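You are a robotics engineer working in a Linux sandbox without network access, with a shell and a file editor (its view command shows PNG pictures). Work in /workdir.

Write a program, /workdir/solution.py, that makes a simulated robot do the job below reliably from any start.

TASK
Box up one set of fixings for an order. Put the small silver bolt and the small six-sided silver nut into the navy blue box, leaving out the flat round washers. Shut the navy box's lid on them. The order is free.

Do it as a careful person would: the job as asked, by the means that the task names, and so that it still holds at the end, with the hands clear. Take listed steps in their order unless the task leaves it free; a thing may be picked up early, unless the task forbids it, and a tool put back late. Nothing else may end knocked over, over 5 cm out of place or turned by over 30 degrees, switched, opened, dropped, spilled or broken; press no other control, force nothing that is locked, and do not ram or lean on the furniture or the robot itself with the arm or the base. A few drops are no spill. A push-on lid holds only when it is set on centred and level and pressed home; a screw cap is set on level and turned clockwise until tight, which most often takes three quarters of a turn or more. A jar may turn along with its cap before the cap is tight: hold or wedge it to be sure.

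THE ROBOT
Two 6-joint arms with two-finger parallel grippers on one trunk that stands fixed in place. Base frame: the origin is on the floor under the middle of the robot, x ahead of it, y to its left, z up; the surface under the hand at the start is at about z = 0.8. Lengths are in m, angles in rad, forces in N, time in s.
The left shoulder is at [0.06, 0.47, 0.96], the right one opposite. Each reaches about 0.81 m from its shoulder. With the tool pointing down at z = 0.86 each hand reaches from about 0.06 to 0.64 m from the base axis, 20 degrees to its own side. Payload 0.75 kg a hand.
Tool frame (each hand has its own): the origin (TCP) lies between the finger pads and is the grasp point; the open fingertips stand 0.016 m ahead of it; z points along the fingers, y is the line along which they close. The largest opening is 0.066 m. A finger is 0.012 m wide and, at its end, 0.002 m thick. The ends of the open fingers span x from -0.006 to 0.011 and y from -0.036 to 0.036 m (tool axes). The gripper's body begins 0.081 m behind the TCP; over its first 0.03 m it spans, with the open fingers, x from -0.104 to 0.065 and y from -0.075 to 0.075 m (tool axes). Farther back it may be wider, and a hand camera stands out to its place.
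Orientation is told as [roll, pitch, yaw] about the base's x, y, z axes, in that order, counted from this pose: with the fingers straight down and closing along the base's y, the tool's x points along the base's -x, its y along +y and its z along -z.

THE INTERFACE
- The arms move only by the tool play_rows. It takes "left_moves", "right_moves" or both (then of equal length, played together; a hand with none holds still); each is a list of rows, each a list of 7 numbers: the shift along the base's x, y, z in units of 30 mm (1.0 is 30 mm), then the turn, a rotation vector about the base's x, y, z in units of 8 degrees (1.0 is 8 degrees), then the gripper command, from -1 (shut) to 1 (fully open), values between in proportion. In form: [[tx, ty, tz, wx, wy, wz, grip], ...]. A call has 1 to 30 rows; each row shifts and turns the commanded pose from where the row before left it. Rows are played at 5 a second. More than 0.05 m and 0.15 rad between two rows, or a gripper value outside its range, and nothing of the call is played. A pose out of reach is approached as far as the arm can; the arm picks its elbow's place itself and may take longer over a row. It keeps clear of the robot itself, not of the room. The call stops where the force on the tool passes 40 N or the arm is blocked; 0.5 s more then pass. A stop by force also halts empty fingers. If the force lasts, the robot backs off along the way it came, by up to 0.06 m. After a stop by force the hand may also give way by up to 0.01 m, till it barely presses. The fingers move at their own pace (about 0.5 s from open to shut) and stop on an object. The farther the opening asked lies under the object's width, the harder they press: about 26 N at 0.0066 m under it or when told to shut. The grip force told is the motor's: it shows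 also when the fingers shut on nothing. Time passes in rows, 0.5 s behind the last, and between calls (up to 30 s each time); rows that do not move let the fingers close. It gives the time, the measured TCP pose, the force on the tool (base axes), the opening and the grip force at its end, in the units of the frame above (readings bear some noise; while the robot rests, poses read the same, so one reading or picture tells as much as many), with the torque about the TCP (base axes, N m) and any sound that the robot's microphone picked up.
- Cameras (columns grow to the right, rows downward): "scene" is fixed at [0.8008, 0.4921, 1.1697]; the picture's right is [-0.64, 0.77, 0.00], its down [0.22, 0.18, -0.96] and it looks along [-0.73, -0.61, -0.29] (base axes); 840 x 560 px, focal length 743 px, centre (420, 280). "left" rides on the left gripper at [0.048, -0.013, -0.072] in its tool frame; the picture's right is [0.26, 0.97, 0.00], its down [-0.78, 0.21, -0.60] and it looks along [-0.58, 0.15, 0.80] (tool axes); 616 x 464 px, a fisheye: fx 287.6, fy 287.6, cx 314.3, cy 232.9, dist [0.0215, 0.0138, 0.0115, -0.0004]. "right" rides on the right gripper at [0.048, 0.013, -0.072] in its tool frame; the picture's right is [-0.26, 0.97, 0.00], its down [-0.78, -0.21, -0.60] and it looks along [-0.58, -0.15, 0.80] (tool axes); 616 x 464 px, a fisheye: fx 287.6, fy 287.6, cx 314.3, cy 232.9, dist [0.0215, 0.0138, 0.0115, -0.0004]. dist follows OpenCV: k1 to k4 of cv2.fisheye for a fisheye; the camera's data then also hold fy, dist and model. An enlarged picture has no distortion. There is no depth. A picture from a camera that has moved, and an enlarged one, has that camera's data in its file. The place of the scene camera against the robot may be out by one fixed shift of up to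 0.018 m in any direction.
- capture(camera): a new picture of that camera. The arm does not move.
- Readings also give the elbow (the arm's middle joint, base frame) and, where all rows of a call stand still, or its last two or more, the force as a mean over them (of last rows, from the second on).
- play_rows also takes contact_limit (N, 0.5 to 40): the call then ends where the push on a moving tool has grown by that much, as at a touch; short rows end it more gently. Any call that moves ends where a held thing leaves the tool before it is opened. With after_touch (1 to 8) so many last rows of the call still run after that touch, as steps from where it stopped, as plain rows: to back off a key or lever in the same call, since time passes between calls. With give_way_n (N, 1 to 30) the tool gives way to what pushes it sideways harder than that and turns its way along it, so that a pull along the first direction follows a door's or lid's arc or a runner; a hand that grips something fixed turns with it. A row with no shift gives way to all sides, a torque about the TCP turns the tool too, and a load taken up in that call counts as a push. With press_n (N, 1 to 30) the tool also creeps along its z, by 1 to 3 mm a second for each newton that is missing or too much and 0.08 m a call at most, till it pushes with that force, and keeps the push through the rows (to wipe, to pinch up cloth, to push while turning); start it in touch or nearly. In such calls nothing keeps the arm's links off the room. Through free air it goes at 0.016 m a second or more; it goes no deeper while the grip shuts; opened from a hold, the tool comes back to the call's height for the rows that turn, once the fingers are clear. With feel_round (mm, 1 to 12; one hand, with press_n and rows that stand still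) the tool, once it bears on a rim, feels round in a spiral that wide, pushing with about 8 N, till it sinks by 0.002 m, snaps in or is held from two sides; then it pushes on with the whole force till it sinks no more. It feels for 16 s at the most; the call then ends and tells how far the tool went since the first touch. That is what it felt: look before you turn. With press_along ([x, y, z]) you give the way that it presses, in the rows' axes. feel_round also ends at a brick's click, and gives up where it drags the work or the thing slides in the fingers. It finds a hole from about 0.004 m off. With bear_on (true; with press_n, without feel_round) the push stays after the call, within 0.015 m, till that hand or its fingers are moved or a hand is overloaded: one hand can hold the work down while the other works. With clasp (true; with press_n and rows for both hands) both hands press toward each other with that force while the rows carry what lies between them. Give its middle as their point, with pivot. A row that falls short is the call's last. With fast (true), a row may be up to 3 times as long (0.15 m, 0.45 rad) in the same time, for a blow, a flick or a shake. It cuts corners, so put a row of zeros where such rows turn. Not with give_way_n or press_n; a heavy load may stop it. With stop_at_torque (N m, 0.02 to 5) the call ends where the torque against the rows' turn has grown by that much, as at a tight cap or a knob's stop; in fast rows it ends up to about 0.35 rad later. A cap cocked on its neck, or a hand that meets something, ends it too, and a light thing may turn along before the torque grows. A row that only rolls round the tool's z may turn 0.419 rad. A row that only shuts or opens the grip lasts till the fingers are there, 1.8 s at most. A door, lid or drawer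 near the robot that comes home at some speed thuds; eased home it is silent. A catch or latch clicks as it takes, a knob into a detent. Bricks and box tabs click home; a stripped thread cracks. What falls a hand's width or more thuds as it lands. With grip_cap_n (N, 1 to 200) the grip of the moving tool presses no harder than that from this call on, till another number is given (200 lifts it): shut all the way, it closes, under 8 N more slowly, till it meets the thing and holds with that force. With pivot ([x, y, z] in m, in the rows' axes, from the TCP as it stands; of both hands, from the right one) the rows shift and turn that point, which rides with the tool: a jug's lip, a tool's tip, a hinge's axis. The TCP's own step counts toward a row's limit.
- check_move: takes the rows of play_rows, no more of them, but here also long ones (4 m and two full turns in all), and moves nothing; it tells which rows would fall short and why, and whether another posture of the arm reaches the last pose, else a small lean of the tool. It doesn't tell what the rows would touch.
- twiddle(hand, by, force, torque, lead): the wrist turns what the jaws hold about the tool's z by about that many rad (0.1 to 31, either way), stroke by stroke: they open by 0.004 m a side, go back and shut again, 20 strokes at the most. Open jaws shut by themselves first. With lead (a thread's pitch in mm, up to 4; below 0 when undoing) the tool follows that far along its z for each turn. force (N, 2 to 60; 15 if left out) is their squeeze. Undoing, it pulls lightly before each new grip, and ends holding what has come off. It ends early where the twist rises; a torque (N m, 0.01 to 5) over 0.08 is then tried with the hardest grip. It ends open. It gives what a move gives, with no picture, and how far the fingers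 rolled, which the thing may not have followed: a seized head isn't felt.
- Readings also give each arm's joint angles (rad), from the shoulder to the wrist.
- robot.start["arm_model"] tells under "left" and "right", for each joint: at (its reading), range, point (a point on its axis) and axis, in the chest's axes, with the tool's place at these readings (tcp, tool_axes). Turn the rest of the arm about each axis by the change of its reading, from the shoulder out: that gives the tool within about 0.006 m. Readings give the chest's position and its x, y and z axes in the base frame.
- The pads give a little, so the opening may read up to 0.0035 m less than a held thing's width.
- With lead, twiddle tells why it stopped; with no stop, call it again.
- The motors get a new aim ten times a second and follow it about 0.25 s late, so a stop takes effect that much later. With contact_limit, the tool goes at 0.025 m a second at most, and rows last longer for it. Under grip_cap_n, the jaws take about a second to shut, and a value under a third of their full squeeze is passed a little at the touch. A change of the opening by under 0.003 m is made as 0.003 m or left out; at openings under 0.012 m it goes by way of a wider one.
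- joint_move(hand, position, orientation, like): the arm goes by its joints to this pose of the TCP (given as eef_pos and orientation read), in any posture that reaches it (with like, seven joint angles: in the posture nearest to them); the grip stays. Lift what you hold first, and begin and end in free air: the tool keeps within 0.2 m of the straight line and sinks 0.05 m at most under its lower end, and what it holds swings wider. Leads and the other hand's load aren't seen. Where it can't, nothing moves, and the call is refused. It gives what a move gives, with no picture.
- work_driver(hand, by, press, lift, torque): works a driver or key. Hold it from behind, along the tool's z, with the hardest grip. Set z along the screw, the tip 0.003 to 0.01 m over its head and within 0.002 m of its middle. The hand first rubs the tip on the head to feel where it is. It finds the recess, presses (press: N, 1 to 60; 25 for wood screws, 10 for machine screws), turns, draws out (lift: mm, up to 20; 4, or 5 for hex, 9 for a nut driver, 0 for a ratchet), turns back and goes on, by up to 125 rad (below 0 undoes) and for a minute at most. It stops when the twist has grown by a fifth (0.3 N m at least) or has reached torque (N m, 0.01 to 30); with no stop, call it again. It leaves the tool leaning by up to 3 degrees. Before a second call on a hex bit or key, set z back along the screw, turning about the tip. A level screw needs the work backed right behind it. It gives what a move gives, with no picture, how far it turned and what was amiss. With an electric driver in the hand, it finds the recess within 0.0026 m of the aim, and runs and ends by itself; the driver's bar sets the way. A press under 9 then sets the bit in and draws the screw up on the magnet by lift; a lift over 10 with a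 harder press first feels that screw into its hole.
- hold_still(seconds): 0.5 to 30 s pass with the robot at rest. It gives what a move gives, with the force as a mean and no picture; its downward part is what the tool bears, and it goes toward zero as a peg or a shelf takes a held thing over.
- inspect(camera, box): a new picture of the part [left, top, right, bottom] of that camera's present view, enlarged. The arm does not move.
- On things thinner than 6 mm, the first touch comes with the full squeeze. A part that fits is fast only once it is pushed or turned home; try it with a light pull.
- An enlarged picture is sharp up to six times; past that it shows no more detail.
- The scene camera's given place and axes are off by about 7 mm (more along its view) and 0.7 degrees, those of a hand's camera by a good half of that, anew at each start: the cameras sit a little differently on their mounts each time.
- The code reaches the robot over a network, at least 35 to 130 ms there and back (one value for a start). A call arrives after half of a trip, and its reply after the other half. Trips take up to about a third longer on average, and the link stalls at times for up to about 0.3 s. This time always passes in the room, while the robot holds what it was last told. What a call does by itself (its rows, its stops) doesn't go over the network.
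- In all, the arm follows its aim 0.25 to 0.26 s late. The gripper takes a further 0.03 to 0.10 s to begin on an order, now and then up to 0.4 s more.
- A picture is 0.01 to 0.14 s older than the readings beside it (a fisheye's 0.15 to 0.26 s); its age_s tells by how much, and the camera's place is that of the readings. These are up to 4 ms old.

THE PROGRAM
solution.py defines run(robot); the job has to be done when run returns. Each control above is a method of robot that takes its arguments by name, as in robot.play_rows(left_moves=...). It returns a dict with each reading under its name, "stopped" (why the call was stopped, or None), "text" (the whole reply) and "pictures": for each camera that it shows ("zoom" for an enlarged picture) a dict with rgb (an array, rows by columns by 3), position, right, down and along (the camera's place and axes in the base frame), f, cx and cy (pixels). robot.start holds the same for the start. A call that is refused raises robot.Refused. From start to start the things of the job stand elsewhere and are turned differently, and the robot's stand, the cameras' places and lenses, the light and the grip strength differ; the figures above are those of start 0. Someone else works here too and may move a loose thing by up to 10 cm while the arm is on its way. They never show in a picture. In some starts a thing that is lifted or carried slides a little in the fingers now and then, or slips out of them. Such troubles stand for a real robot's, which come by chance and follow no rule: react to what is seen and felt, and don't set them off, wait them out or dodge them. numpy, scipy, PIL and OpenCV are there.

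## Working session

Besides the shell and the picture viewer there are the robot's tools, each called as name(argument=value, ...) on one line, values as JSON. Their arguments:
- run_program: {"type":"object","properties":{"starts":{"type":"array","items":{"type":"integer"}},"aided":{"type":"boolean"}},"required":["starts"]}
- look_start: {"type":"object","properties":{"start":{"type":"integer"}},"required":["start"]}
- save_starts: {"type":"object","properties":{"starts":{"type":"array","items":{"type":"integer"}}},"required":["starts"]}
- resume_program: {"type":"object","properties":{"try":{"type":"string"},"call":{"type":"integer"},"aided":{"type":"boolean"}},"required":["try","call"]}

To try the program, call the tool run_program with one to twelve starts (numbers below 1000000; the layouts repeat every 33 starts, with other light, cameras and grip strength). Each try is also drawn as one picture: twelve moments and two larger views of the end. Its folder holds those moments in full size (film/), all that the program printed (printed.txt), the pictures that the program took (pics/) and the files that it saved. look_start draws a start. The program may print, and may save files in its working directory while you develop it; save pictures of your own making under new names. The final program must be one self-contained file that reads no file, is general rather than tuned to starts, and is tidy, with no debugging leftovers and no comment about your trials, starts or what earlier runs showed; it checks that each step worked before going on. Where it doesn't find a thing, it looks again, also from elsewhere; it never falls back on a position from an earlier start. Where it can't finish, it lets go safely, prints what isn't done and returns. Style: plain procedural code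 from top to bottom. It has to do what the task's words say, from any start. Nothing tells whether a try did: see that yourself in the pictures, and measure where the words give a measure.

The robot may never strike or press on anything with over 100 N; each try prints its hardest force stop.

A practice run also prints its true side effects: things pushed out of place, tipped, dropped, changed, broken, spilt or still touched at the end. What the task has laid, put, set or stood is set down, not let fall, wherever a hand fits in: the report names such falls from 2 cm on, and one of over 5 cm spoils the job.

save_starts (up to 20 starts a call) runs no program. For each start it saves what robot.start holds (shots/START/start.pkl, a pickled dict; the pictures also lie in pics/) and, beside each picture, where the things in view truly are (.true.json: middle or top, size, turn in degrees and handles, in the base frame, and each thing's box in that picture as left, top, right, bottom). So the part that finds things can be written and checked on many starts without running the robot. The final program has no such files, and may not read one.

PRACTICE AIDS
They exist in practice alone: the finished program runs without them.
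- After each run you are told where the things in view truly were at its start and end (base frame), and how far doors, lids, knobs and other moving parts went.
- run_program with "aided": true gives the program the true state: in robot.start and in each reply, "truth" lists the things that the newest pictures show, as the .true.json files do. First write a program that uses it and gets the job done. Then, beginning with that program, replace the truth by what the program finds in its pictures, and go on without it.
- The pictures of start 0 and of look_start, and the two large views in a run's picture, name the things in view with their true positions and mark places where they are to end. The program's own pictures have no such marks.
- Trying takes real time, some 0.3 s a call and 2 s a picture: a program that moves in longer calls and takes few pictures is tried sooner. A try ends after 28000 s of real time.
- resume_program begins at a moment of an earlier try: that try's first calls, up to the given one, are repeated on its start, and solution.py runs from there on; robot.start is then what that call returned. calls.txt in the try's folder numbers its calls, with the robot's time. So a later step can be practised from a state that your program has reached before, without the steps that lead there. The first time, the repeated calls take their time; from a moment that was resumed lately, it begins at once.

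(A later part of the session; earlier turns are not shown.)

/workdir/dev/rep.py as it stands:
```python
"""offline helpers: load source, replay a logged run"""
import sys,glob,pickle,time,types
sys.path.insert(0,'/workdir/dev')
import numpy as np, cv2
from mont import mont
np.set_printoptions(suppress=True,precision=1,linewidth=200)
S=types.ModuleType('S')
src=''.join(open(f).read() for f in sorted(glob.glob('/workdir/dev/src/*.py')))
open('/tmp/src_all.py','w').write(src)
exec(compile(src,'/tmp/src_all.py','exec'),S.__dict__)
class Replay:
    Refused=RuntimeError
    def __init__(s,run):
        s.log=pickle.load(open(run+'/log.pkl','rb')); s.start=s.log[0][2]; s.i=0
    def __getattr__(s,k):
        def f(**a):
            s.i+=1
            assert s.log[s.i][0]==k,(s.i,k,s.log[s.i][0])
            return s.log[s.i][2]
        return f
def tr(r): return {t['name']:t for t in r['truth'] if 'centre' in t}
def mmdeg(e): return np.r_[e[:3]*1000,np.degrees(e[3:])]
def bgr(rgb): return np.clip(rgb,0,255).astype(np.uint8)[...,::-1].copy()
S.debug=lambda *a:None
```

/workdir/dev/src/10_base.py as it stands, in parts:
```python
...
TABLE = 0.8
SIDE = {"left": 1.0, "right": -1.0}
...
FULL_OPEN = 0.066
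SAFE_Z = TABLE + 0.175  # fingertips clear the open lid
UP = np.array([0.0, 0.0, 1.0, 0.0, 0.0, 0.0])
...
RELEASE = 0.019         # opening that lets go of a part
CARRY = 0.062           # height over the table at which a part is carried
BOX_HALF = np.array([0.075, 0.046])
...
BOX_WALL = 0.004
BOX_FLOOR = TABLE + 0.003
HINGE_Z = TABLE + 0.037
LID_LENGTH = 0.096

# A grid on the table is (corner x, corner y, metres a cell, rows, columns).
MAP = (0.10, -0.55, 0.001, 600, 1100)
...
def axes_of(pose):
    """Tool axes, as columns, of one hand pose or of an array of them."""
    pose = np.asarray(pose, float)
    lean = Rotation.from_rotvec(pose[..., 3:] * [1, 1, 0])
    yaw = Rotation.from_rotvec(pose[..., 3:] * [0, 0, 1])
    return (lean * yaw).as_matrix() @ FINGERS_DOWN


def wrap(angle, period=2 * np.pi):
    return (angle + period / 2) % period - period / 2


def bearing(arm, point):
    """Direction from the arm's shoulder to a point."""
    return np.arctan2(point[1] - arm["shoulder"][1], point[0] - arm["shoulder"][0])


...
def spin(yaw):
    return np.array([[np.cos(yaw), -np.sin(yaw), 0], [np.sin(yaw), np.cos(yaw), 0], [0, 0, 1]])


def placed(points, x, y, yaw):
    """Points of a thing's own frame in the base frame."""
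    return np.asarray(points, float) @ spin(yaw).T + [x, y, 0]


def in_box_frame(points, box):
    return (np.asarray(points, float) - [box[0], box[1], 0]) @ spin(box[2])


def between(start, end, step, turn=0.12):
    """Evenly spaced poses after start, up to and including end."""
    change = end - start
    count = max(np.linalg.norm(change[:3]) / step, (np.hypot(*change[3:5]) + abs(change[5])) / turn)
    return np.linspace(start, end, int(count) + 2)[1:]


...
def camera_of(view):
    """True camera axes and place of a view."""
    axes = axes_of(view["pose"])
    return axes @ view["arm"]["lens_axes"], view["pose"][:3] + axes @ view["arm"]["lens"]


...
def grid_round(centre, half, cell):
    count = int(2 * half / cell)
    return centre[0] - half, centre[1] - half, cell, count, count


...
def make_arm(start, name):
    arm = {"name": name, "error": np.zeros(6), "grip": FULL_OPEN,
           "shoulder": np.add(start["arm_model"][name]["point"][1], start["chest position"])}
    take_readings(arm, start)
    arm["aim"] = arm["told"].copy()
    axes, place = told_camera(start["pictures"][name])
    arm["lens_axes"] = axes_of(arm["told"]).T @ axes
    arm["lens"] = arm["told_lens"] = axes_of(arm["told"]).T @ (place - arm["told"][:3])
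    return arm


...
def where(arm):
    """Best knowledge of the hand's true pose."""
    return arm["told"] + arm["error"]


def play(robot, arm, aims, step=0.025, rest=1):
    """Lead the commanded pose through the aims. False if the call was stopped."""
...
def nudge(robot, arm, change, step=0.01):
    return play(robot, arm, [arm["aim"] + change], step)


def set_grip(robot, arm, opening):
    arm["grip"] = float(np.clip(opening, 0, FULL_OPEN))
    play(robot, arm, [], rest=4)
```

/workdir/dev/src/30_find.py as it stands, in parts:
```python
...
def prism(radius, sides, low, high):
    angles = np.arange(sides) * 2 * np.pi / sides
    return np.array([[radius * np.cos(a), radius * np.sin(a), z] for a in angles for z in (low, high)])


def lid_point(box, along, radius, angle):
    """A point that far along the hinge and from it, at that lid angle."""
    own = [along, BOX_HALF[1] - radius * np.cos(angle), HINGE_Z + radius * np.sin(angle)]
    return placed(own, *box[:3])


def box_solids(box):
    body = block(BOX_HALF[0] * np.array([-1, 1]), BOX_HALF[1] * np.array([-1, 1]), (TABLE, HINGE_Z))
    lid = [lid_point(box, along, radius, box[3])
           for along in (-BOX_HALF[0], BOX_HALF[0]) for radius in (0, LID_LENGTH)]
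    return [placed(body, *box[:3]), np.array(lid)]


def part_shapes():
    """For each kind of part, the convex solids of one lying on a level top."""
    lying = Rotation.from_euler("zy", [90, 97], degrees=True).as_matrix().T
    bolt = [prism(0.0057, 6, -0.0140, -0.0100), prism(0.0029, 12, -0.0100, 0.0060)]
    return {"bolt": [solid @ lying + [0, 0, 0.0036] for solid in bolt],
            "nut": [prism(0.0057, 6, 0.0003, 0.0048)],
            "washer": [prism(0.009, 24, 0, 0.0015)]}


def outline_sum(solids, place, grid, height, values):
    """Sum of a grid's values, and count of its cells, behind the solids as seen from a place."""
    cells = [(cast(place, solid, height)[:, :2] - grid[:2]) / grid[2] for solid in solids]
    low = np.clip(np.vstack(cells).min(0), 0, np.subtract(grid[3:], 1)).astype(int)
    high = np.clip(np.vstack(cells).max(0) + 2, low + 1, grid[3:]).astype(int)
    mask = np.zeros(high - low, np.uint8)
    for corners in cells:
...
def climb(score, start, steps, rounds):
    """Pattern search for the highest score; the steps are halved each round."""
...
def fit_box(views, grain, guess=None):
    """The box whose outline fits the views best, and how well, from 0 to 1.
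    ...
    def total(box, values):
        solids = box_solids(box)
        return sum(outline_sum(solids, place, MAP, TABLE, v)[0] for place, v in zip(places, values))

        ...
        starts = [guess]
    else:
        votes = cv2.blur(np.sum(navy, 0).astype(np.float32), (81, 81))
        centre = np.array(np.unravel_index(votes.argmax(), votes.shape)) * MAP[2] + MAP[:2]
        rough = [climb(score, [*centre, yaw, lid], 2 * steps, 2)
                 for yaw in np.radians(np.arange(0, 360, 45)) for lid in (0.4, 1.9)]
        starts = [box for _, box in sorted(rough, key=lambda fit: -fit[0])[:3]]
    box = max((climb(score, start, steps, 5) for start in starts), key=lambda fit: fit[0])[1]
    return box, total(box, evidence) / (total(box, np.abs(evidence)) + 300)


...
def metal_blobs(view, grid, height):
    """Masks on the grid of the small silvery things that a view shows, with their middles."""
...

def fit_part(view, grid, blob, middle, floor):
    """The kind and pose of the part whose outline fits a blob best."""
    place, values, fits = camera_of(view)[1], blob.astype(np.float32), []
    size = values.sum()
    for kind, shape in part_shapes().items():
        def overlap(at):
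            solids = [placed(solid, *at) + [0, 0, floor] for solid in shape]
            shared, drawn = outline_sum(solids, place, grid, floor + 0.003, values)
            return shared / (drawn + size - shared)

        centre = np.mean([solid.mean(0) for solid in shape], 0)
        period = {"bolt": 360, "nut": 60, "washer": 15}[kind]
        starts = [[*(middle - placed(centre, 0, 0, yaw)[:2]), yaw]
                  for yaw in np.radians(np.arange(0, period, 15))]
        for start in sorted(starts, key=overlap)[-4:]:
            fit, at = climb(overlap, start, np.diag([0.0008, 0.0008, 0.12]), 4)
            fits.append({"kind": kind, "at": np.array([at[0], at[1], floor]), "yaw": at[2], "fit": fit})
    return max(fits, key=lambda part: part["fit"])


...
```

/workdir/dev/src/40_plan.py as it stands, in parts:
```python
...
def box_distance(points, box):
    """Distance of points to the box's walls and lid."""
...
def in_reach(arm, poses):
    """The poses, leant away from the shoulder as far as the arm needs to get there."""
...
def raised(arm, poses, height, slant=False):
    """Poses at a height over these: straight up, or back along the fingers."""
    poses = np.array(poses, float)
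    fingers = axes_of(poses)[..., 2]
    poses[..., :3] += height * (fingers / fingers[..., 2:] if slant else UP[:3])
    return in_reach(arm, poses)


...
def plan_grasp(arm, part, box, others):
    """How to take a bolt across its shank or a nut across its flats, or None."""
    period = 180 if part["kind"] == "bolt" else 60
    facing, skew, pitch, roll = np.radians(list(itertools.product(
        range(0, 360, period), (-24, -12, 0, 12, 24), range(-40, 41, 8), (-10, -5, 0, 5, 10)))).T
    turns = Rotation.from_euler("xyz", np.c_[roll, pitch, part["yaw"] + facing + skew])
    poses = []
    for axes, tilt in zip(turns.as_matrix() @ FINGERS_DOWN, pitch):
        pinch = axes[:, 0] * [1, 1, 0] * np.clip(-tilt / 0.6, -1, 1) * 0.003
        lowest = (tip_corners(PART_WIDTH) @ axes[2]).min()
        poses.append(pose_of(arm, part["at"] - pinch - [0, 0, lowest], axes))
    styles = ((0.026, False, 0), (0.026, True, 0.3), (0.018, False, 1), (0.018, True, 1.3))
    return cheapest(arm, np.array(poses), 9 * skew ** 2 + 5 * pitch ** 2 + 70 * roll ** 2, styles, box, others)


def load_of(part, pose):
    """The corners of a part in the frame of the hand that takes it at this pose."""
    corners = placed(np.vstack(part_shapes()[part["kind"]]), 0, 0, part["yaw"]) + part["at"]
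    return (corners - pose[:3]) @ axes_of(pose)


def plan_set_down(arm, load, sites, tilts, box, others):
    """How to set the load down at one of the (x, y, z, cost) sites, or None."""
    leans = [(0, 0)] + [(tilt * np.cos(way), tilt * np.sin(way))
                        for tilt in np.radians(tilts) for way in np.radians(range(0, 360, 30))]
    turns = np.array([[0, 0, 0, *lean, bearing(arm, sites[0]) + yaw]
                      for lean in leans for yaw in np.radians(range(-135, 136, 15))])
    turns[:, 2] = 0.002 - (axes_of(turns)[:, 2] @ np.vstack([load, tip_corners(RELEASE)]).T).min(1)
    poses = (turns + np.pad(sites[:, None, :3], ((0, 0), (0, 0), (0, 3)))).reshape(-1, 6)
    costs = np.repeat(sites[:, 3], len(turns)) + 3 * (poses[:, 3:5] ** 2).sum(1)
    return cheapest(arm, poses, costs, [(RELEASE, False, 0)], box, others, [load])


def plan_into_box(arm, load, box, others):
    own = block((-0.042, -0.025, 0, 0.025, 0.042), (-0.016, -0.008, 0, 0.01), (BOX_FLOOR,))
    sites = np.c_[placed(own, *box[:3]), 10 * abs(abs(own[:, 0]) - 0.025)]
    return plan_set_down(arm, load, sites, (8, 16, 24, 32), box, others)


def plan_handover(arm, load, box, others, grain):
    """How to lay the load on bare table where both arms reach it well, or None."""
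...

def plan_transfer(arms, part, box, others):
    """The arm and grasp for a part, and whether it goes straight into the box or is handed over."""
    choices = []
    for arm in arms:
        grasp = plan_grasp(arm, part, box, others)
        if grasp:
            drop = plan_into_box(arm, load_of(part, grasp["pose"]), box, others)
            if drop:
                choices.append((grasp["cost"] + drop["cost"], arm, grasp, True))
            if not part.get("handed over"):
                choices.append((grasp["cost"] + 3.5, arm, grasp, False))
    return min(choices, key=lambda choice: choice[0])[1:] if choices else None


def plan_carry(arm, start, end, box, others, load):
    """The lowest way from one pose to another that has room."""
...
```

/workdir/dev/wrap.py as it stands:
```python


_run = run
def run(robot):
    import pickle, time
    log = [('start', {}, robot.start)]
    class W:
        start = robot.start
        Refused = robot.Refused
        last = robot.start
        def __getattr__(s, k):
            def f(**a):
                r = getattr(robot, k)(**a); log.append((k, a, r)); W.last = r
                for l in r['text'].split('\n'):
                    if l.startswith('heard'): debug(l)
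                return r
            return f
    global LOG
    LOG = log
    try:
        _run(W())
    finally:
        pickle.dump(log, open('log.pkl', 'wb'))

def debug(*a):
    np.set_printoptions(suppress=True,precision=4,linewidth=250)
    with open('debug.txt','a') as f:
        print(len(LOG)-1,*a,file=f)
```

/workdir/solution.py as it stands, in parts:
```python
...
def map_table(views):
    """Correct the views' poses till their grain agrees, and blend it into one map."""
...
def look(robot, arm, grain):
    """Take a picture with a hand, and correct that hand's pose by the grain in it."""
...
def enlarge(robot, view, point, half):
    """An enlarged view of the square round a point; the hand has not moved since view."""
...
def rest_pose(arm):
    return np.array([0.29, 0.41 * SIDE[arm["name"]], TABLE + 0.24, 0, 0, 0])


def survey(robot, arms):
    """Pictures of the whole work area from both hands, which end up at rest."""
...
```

View /workdir/runs/008_start5/film.png

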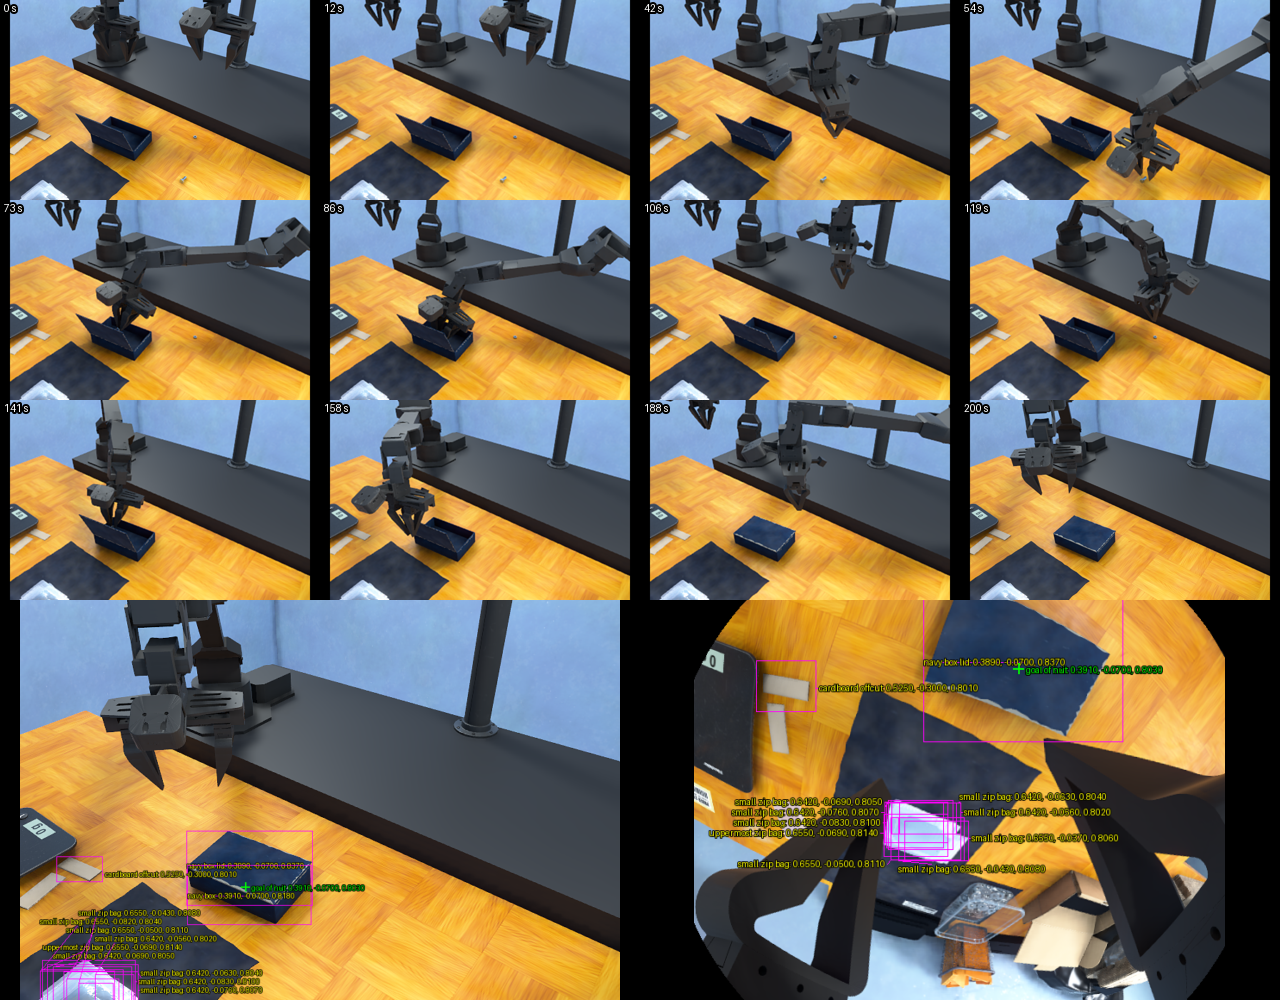

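```bash
cd /workdir; cp -r dev/src dev/src_v1; python3 - <<'E'
import re
def sub(path,old,new):
    s=open(path).read(); assert s.count(old)==1,(path,old,s.count(old)); open(path,'w').write(s.replace(old,new))
b='dev/src/10_base.py'
sub(b,'BOX_FLOOR = TABLE + 0.003','BOX_FLOOR = TABLE + BOX_WALL')
sub(b,'"grip": FULL_OPEN,\n','"grip": FULL_OPEN, "load": None,\n')
f='dev/src/30_find.py'
sub(f,'''def part_shapes():
    """For each kind of part, the convex solids of one lying on a level top."""
    lying = Rotation.from_euler("zy", [90, 97], degrees=True).as_matrix().T
    bolt = [prism(0.0057, 6, -0.0140, -0.0100), prism(0.0029, 12, -0.0100, 0.0060)]
    return {"bolt": [solid @ lying + [0, 0, 0.0036] for solid in bolt],
            "nut": [prism(0.0057, 6, 0.0003, 0.0048)],
            "washer": [prism(0.009, 24, 0, 0.0015)]}
''','''def part_shapes():
    """The ways in which parts rest on a level top, as convex solids to be gripped along y at the origin.

    The period is the turn in degrees that gives an equal grip; doubt counts against the rare ways.
    """
    tipped, on_edge = Rotation.from_euler("zy", [[90, 97], [90, 90]], degrees=True).inv().as_matrix()
    bolt = [prism(0.0057, 6, -0.0140, -0.0100), prism(0.0029, 12, -0.0100, 0.0060)]
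    nut = prism(0.0057, 6, -0.0023, 0.0023)
    shapes = [("bolt", [solid @ tipped + [0, 0, 0.0036] for solid in bolt], 180, 0),
              ("bolt", [solid + [0, 0, 0.014] for solid in bolt], 60, 0.08),
              ("nut", [nut + [0, 0, 0.0026]], 60, 0),
              ("nut", [placed(nut @ on_edge, 0, 0, np.pi / 2) + [0, 0, 0.005]], 180, 0.08),
              ("washer", [prism(0.009, 24, 0, 0.0015)], 15, 0)]
    return [dict(zip(("kind", "solids", "period", "doubt"), shape)) for shape in shapes]
''')
sub(f,'''    return box, total(box, evidence) / (total(box, np.abs(evidence)) + 300)
''','''    stray = np.sum(navy) - total(box, navy)
    return box, (total(box, evidence) - stray) / (total(box, np.abs(evidence)) + stray + 1000)
''')
s=open(f).read()
i=s.index('def fit_part'); 
s=s[:i]+'''def fit_part(view, grid, blob, middle, floor, shapes):
    """The shape and pose whose outline fits a blob best."""
    place, values, fits = camera_of(view)[1], blob.astype(np.float32), []
    size = values.sum()
    for shape in shapes:
        def overlap(at):
            solids = [placed(solid, *at) + [0, 0, floor] for solid in shape["solids"]]
            shared, drawn = outline_sum(solids, place, grid, floor + 0.003, values)
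            return shared / (drawn + size - shared)

        centre = np.mean([solid.mean(0) for solid in shape["solids"]], 0)
        starts = [[*(middle - placed(centre, 0, 0, yaw)[:2]), yaw] for yaw in np.radians(range(0, 360, 15))]
        for start in sorted(starts, key=overlap)[-4:]:
            fit, (x, y, yaw) = climb(overlap, start, np.diag([0.0008, 0.0008, 0.12]), 4)
            fits.append({**shape, "at": np.array([x, y, floor]), "yaw": yaw, "fit": fit})
    return max(fits, key=lambda part: part["fit"] - part["doubt"])


def in_box(point, box):
    return bool(np.all(np.abs(in_box_frame([point[0], point[1], 0], box)[:2]) < BOX_HALF))


def spots_in(view, box):
    """Places in the work area where a view shows something small and silvery."""
    place, spots = camera_of(view)[1], []
    for _, middle in metal_blobs(view, MAP, TABLE + 0.004):
        spot = np.r_[middle, TABLE + 0.004]
        in_sight = box_distance(np.linspace(spot, place, 200), box).min() > 0.001
        if in_sight and np.all(middle > WORK_AREA[0]) and np.all(middle < WORK_AREA[1]):
            spots.append(spot)
    return spots


def parts_round(robot, view, centre, half, shapes):
    """The parts that an enlarged picture shows on the level square round a point, nearest first."""
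    close = enlarge(robot, view, centre, half)
    grid = grid_round(centre, half + 0.004, 0.0002)
    parts = [fit_part(close, grid, blob, middle, centre[2], shapes)
             for blob, middle in metal_blobs(close, grid, centre[2] + 0.003)]
    debug("parts", [(p["kind"], p["period"], p["at"], round(p["yaw"], 2), round(float(p["fit"]), 2)) for p in parts])
    return sorted(parts, key=lambda part: np.linalg.norm(part["at"] - centre))
'''
open(f,'w').write(s)
sub(b,'''# A grid on the table''','''WORK_AREA = np.array([[0.19, -0.36], [0.60, 0.33]])

# A grid on the table''')

p='dev/src/40_plan.py'
sub(p,'''    period = 180 if part["kind"] == "bolt" else 60
''','')
sub(p,'range(0, 360, period)','range(0, 360, part["period"])')
sub(p,'np.vstack(part_shapes()[part["kind"]])','np.vstack(part["solids"])')
sub(p,'turns[:, 2] = 0.002 -','turns[:, 2] = 0.0035 -')
sub(p,'def plan_transfer(arms, part, box, others):','def plan_transfer(arms, part, box, others, may_hand_over):')
sub(p,'''            if not part.get("handed over"):
                choices.append((grasp["cost"] + 3.5, arm, grasp, False))''','''            choices.append((grasp["cost"] + (3.5 if may_hand_over else 25), arm, grasp, False))''')
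open(p,'a').write('''

def plan_look(arms, point, box):
    """The arm and pose from which a hand's camera best sees a point past the box."""
    choices, point = [], np.array([point[0], point[1], TABLE])
    for arm, turn, back in itertools.product(arms, (0, 1, -1, 2, -2), np.arange(0, 0.25, 0.02)):
        yaw = bearing(arm, point) + turn
        pose = np.r_[placed([-back, 0, SAFE_Z + 0.01], *point[:2], yaw), 0, 0, yaw]
        out = np.linalg.norm(pose[:2] - arm["shoulder"][:2])
        sight = box_distance(np.linspace(point, pose[:3] + axes_of(pose) @ arm["lens"], 100), box).min()
        cost = (abs(turn) + 8 * back + out + 300 * max(0.014 - sight, 0)
                + 1000 * max(out - 0.535, 0.25 - out, WORK_AREA[0, 0] - pose[0], 0))
        choices.append((cost, arm, pose))
    return min(choices, key=lambda choice: choice[0])[1:]
''')
E
cat > dev/src/50_act.py <<'E'


# ---------------------------------------------------------------- steering the hands

def move(robot, arm, poses, step=0.025):
    """Go through true poses, without making up for the joints' lag."""
    corners = [arm["aim"] + arm["error"], *poses]
    way = np.vstack([between(a, b, 0.9 * step, 0.1) for a, b in zip(corners, corners[1:])])
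    return play(robot, arm, in_reach(arm, way) - arm["error"], step)


def settle(robot, arm, goal, sideways, upright):
    """Nudge the hand till it reads close to the goal; the joints' friction leaves it short."""
    for _ in range(9):
        miss = goal - where(arm)
        if np.hypot(*miss[:2]) < sideways and abs(miss[2]) < upright and abs(miss[3:]).max() < 0.03:
            return True
        if miss[2] < -0.008:
            miss[2] += 0.004
        if not nudge(robot, arm, miss):
            return False
    debug("settle short", (goal - where(arm))[:3] * 1000, np.degrees(goal - where(arm))[3:])
    return np.linalg.norm((goal - where(arm))[:3]) < 3 * upright


def sink(robot, arm, goal, beyond):
    """Go down in small steps till the hand bears on something or is that far beyond the goal.

    Gives how far the command went on after the hand had stopped.
    """
    unspent = 0.0
    for _ in range(30):
        before = where(arm)
        miss = goal - before
        if miss[2] > beyond - 0.0005 or unspent > (0.004 if miss[2] > -0.003 else 0.02):
            break
        drop = np.clip(-0.5 * miss[2], 0.002, 0.006)
        if not nudge(robot, arm, 0.6 * miss * (1 - UP) * (miss[2] < -0.002) - drop * UP, 0.003):
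            break
        gone = before[2] - where(arm)[2]
        unspent = unspent + drop - gone if gone < 0.4 * drop else 0.0
    return unspent


def rise(robot, arm, height=SAFE_Z + 0.01, slant=False):
    """Lift the hand, slowly at first."""
    pose = where(arm)
    if pose[2] < height - 0.03:
        move(robot, arm, [raised(arm, pose, 0.03, slant)], 0.01)
        move(robot, arm, [raised(arm, pose, height - pose[2], slant)], 0.02)


def give_room(robot, arms, worker=None):
    """Send every arm but the worker to its rest."""
    for arm in arms:
        if arm is not worker and np.linalg.norm((where(arm) - rest_pose(arm))[:3]) > 0.05:
            rise(robot, arm)
            move(robot, arm, [raised(arm, where(arm), 0.03), rest_pose(arm)], 0.035)


def holds(arm):
    return arm["grip"] == 0 and 0.003 < arm["opening"] < 0.0135


# ---------------------------------------------------------------- looking round

def look_at(robot, scene, point, arms=None):
    """A view from over a point, with the best placed of these arms."""
    arm, pose = plan_look(arms or scene["arms"], point, scene["box"])
    give_room(robot, scene["arms"], arm)
    rise(robot, arm)
    if not holds(arm):
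        arm["grip"] = FULL_OPEN
    move(robot, arm, [pose], 0.035)
    play(robot, arm, [], rest=2)
    return look(robot, arm, scene["grain"])


def find_box(robot, scene):
    """Find the box afresh, from more and more views."""
    views = []
    for _ in range(3):
        near = np.clip(scene["box"][:2], WORK_AREA[0] + 0.07, WORK_AREA[1] - 0.07)
        views += [look_at(robot, scene, near + offset, [arm])
                  for arm in scene["arms"] for offset in ([-0.07, 0], [0.07, 0])]
        scene["box"], fit = fit_box(views, scene["grain"])
        debug("box afresh", scene["box"], fit)
        if fit > 0.6:
            return
        views = views[-2:]
    raise RuntimeError("the navy box is not to be seen")


def box_stayed(robot, scene, view):
    """Whether a view agrees with where the box is thought to be. If not, the box is placed anew."""
    seen, fit = fit_box([view], scene["grain"], scene["box"])
    shift = np.linalg.norm(np.vstack(box_solids(seen)) - np.vstack(box_solids(scene["box"])), axis=1).mean()
    debug("box check", (seen - scene["box"])[:2] * 1000, np.degrees(seen - scene["box"])[2:], round(shift * 1000, 1), fit)
    if shift < (0.006 if fit > 0.75 else 0.012) and fit > -0.3:
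        return True
    if shift < 0.015 and fit > 0.75:
        scene["box"] = seen
    else:
        find_box(robot, scene)
    return False


def leads_in(views, box):
    """Places where several views show something small and silvery, the most often seen first."""
    spots = np.reshape([spot for view in views for spot in spots_in(view, box)], (-1, 3))
    leads = []
    while len(spots):
        close = np.linalg.norm(spots[:, None] - spots, axis=2) < 0.012
        group = close[close.sum(1).argmax()]
        if group.sum() > 1:
            leads.append(spots[group].mean(0))
        spots = spots[~group]
    return leads


def find_part(robot, scene, kinds):
    """A part of one of these kinds outside the box, and the small things round it, or None.

    It is looked for at the leads, then all over the work area.
    """
    sweep = [(np.array([x, SIDE[arm["name"]] * y, TABLE]), [arm]) for arm in scene["arms"]
             for x, y in ((0.22, 0.2), (0.22, 0.02), (0.36, -0.04), (0.38, 0.12), (0.5, 0.08), (0.48, 0.27))]
    for point, arms in [(lead, None) for lead in scene["leads"]] + sweep:
        view = look_at(robot, scene, point, arms)
        if not box_stayed(robot, scene, view):
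            view = look_at(robot, scene, point, arms)
        spots = sorted(spots_in(view, scene["box"]), key=lambda spot: np.linalg.norm(spot - point))
        debug("spots", point, spots)
        for spot in spots + [point] * (arms is None):
            if in_box(spot, scene["box"]) or np.linalg.norm(spot - point) > 0.14:
                continue
            for part in parts_round(robot, view, np.r_[spot[:2], TABLE], 0.022, part_shapes()):
                if part["kind"] in kinds and part["fit"] > 0.72 and not in_box(part["at"], scene["box"]):
                    return part, [other for other in spots if np.linalg.norm(other - part["at"]) > 0.014]
    return None


def packed_parts(robot, scene):
    """The parts that show in the box."""
    view = look_at(robot, scene, scene["box"])
    if not box_stayed(robot, scene, view):
        view = look_at(robot, scene, scene["box"])
    parts = parts_round(robot, view, np.r_[scene["box"][:2], BOX_FLOOR], 0.085, part_shapes())
    return [part for part in parts if part["fit"] > 0.6 and in_box(part["at"], scene["box"])]


# ---------------------------------------------------------------- handling

def come_over(robot, scene, arm, part, grasp):
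    """Bring the open fingers just over a part. Gives the part as last seen, or None if things have moved."""
    goal, slant = grasp["pose"].copy(), grasp["slant"]
    give_room(robot, scene["arms"], arm)
    rise(robot, arm)
    arm["grip"] = 0.045
    move(robot, arm, [raised(arm, goal, SAFE_Z - TABLE, slant)], 0.035)
    if not box_stayed(robot, scene, look(robot, arm, scene["grain"])):
        return None
    arm["grip"] = grasp["opening"]
    if not move(robot, arm, [raised(arm, goal, 0.07, slant)], 0.02):
        return None
    look(robot, arm, scene["grain"])
    seen = None
    for height in (0.035, 0.011, 0.011, 0.011):
        if not settle(robot, arm, raised(arm, goal, height, slant), 0.001 + height / 30, height / 4):
            return None
        found = parts_round(robot, look(robot, arm, scene["grain"]), part["at"], 0.022, [part])
        if found and found[0]["fit"] > (0.75 if seen else 0.6):
            seen = found[0]
        if not seen or np.linalg.norm(seen["at"] - part["at"]) > 0.006:
            return None
        if abs(wrap(seen["yaw"] - part["yaw"], np.radians(part["period"]))) > 0.3:
            return None
        goal[:3] = grasp["pose"][:3] + seen["at"] - part["at"]
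        miss = (raised(arm, goal, where(arm)[2] - goal[2], slant) - where(arm))[:3] @ spin(goal[5])
        debug("hand off", (where(arm) - goal)[:3] * 1000)
        if height < 0.02 and abs(miss[0]) < 0.002 and abs(miss[1]) < grasp["opening"] / 8:
            break
    return seen


def take(robot, scene, arm, part, grasp):
    """Pick a part up. Gives its corners in the hand's frame, or None."""
    seen = come_over(robot, scene, arm, part, grasp)
    if seen:
        goal = grasp["pose"] + np.r_[seen["at"] - part["at"], 0, 0, 0]
        nudge(robot, arm, sink(robot, arm, goal, 0.004) * UP)
        debug("down", (where(arm) - goal)[:3] * 1000)
        if where(arm)[2] - goal[2] < 0.0035:
            set_grip(robot, arm, 0)
            debug("opening", arm["opening"])
    if holds(arm):
        load = load_of(seen, where(arm))
        load[:, 1] -= load[:, 1].mean()
        rise(robot, arm, TABLE + CARRY, grasp["slant"])
        if holds(arm):
            return load
    if where(arm)[2] < SAFE_Z - 0.03:
        set_grip(robot, arm, grasp["opening"])
        rise(robot, arm, slant=grasp["slant"])
    return None


def set_down(robot, scene, arm, load, drop, others):
    """Carry the load to the planned pose and let go. False if it was lost or the way is not as planned."""
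    goal = drop["pose"]
    above = raised(arm, goal, TABLE + CARRY - goal[2])
    move(robot, arm, plan_carry(arm, arm["aim"] + arm["error"], above, scene["box"], others, load), 0.018)
    play(robot, arm, [])
    if not (holds(arm) and box_stayed(robot, scene, look(robot, arm, scene["grain"]))):
        return False
    for pose in (above, raised(arm, goal, 0.03), raised(arm, goal, 0.012)):
        if not (settle(robot, arm, pose, 0.002, 0.005) and holds(arm)):
            return False
    sink(robot, arm, goal, 0)
    debug("set down", (where(arm) - goal)[:3] * 1000, arm["opening"])
    if where(arm)[2] - goal[2] > 0.012:
        rise(robot, arm, where(arm)[2] + 0.05)
        return False
    set_grip(robot, arm, RELEASE)
    return True


def deliver(robot, scene, arm, load, direct, others):
    """Set the held part down in the box, or else on the table where both hands reach it."""
    for attempt in range(5):
        drop = direct and attempt < 3 and plan_into_box(arm, load, scene["box"], others)
        drop = drop or plan_handover(arm, load, scene["box"], others, scene["grain"])
        debug("drop", drop)
        if drop and (set_down(robot, scene, arm, load, drop, others) or not holds(arm)):
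            return
    raise RuntimeError("there is no way to set the part down")


def push_lid(robot, scene):
    """Ease the lid over from behind with the fingertips, and press it onto the box."""
    box, radius = scene["box"], LID_LENGTH - 0.02
    upright = max(box[3], np.pi / 2)
    behind = lid_point(box, 0, LID_LENGTH, upright) + placed([0, 0.032, 0], 0, 0, box[2])
    behind[2] = lid_point(box, 0, radius, upright)[2]
    if box[3] < 1.0:
        behind = lid_point(box, 0, radius, box[3] + 0.5)
    arc = [lid_point(box, 0, radius, angle) for angle in np.arange(box[3] + 0.2, 0.19, -0.1)]
    points = np.array([behind, *arc, lid_point(box, 0, radius, 0) + [0, 0, 0.001]])
    arm = min(scene["arms"], key=lambda a: np.linalg.norm(points - a["shoulder"], axis=1).max())
    ahead = bearing(arm, box)
    yaw = ahead + wrap(box[2] + np.pi / 2 - ahead, np.pi)
    poses = in_reach(arm, np.c_[points, np.tile([0, 0, yaw], (len(points), 1))])
    give_room(robot, scene["arms"], arm)
    rise(robot, arm)
    arm["grip"] = 0.014
    move(robot, arm, [raised(arm, poses[0], SAFE_Z - behind[2])], 0.035)
    if not box_stayed(robot, scene, look(robot, arm, scene["grain"])):
        return
    if move(robot, arm, poses[:1], 0.012) and move(robot, arm, poses[1:-1], 0.005):
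        sink(robot, arm, poses[-1], 0.005)
        debug("lid down", (where(arm) - poses[-1])[:3] * 1000)
    find_box(robot, scene)
E
cat > dev/src/60_run.py <<'E'


# ---------------------------------------------------------------- the job

def pack_parts(robot, scene):
    """Bring parts to the box till a look into it shows the bolt and the nut."""
    handed_over = []
    for _ in range(16):
        packed = packed_parts(robot, scene)
        scene["missing"] = [kind for kind in ("bolt", "nut") if all(part["kind"] != kind for part in packed)]
        if not scene["missing"]:
            return
        found = find_part(robot, scene, scene["missing"])
        if not found:
            raise RuntimeError("a part is nowhere to be seen")
        part, others = found[0], found[1] + [part["at"] for part in packed]
        plan = plan_transfer(scene["arms"], part, scene["box"], others, part["kind"] not in handed_over)
        if not plan:
            raise RuntimeError(f"neither hand can get at the {part['kind']}")
        arm, grasp, direct = plan
        debug(arm["name"], grasp, direct)
        scene["leads"] = [lead for lead in scene["leads"] if np.linalg.norm(lead - part["at"]) > 0.02]
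        load = take(robot, scene, arm, part, grasp)
        if load is None:
            scene["leads"].insert(0, part["at"])
            continue
        deliver(robot, scene, arm, load, direct, others)
        if not in_box(where(arm), scene["box"]):
            handed_over.append(part["kind"])
            scene["leads"].insert(0, np.r_[where(arm)[:2], TABLE])
        if arm["grip"] == 0:
            print(f"The {part['kind']} slipped out on the way.")
            scene["leads"].insert(0, np.r_[(where(arm)[:2] + part["at"][:2]) / 2, TABLE])
    raise RuntimeError("too many attempts have failed")


def shut_lid(robot, scene):
    for _ in range(5):
        push_lid(robot, scene)
        if scene["box"][3] < 0.08:
            return
    raise RuntimeError("the lid does not stay shut")


def run(robot):
    arms = [make_arm(robot.start, name) for name in SIDE]
    views = survey(robot, arms)
    grain = map_table(views)
    box, fit = fit_box(views, grain)
    debug("box", box, fit)
    scene = {"arms": arms, "grain": grain, "box": box, "leads": leads_in(views, box), "missing": ["bolt", "nut"]}
    debug("leads", scene["leads"])
    if fit < 0.6:
        find_box(robot, scene)
    pack_parts(robot, scene)
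    shut_lid(robot, scene)
    give_room(robot, arms)
    print("The bolt and the nut are in the box, and its lid is shut.")
E
cat > dev/mk.sh <<'E'
#!/bin/sh
cd /workdir; cat dev/src/*.py dev/wrap.py > solution.py; python3 -m pyflakes solution.py 2>/dev/null; python3 -c "import ast;ast.parse(open('/workdir/solution.py').read())"; wc -l solution.py
E
cat > dev/dbg.sh <<'E'
#!/bin/sh
sed 's/array//g; s/np.float64//g; s/np.float32//g; s/\(\.[0-9]\{3\}\)[0-9]*/\1/g; s/  */ /g' /workdir/runs/$1/debug.txt | cut -c1-${2:-170}
E
chmod +x dev/*.sh; dev/mk.sh
cat > /tmp/a.py <<'E'
import sys; sys.path.insert(0,'/workdir/dev')
from rep import *
np.set_printoptions(suppress=True,precision=3,linewidth=220)
for run in ['runs/007_start3','runs/007_start7','runs/007_start15','runs/008_start1','runs/008_start5']:
    R=Replay(run); arms=[S.make_arm(R.start,n) for n in S.SIDE]
    try: views=S.survey(R,arms)
    except AssertionError as e: print(run,e); continue
    t=time.time(); grain=S.map_table(views); box,fit=S.fit_box(views,grain)
    print(run,box,fit,time.time()-t); t=time.time()
    print([l[:2] for l in S.leads_in(views,box)],time.time()-t)
    print([round(S.fit_box([v],grain,box)[1],2) for v in views])
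    for l in S.leads_in(views,box)[:2]:
        a,p=S.plan_look(arms,l,box); print(a['name'],p)
E
python3 /tmp/a.py
```

```text
1141 solution.py
runs/007_start3 [ 0.41  -0.06   4.375  1.89 ] 0.9045300253858853 13.045900344848633
[array([0.404, 0.09 ]), array([0.298, 0.05 ]), array([ 0.518, -0.317]), array([0.589, 0.245])] 1.4952163696289062
[np.float64(0.91), np.float64(0.94), np.float64(0.87), np.float64(0.79), np.float64(0.82), np.float64(0.87), np.float64(0.72), np.float64(0.9), np.float64(0.87), np.float64(0.92)]
left [ 0.404  0.09   0.985  0.     0.    -0.835]
left [ 0.298  0.05   0.985  0.     0.    -1.056]
runs/007_start7 [ 0.29  -0.101  0.815  1.92 ] 0.9195460660859954 15.117143392562866
[array([0.404, 0.09 ]), array([ 0.52, -0.32]), array([0.307, 0.044]), array([0.592, 0.245])] 1.5794880390167236
[np.float64(0.88), np.float64(0.93), np.float64(0.16), np.float64(-0.03), np.float64(0.88), np.float64(0.9), np.float64(0.87), np.float64(0.54), np.float64(0.0), np.float64(0.0)]
left [ 0.404  0.09   0.985  0.     0.    -0.835]
right [ 0.52  -0.32   0.985  0.     0.     0.315]
runs/007_start15 [ 0.322 -0.245  4.572  1.86 ] 0.8918752434084599 14.871719121932983
[array([0.406, 0.041]), array([ 0.448, -0.024]), array([0.592, 0.196])] 1.2190873622894287
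[np.float64(0.82), np.float64(0.91), np.float64(0.88), np.float64(0.88), np.float64(0.81), np.float64(0.89), np.float64(0.88), np.float64(0.44), np.float64(0.0), np.float64(0.0)]
left [ 0.394  0.057  0.985  0.     0.    -0.892]
right [ 0.409 -0.069  0.985  0.     0.     0.855]
runs/008_start1 [ 0.361 -0.092  0.819  1.9  ] 0.8458928433125027 12.135622024536133
[array([0.406, 0.09 ]), array([0.476, 0.068]), array([ 0.521, -0.318]), array([0.592, 0.245])] 1.1777827739715576
[np.float64(0.87), np.float64(0.88), np.float64(0.85), np.float64(0.76), np.float64(0.9), np.float64(0.76), np.float64(0.73), np.float64(0.85), np.float64(-0.01), np.float64(0.72)]
left [ 0.406  0.09   0.985  0.     0.    -0.832]
left [ 0.433  0.11   0.985  0.     0.    -0.768]
runs/008_start5 [ 0.401 -0.084 -1.42   1.89 ] 0.9189303010886879 15.115997314453125
[array([0.407, 0.136]), array([0.593, 0.29 ]), array([0.257, 0.077]), array([ 0.522, -0.273])] 1.1217341423034668
[np.float64(0.91), np.float64(0.95), np.float64(0.9), np.float64(0.9), np.float64(0.82), np.float64(0.31), np.float64(0.89), np.float64(0.89), np.float64(0.81), np.float64(0.91)]
left [ 0.407  0.136  0.985  0.     0.    -0.767]
left [ 0.555  0.303  0.985  0.     0.    -0.325]
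```

```bash
cd /workdir; python3 - <<'E'
def sub(path,old,new):
    s=open(path).read(); assert s.count(old)==1,(path,old,s.count(old)); open(path,'w').write(s.replace(old,new))
a='dev/src/50_act.py'
sub(a,'silvery, the most often seen first.','silvery, the nearest first.')
sub(a,'    return leads\n','    return sorted(leads, key=np.linalg.norm)\n')
E
dev/mk.sh; wc -l dev/src/*
```

```text
1141 solution.py
  259 dev/src/10_base.py
  169 dev/src/20_calib.py
  181 dev/src/30_find.py
  184 dev/src/40_plan.py
  262 dev/src/50_act.py
   58 dev/src/60_run.py
 1113 total
```

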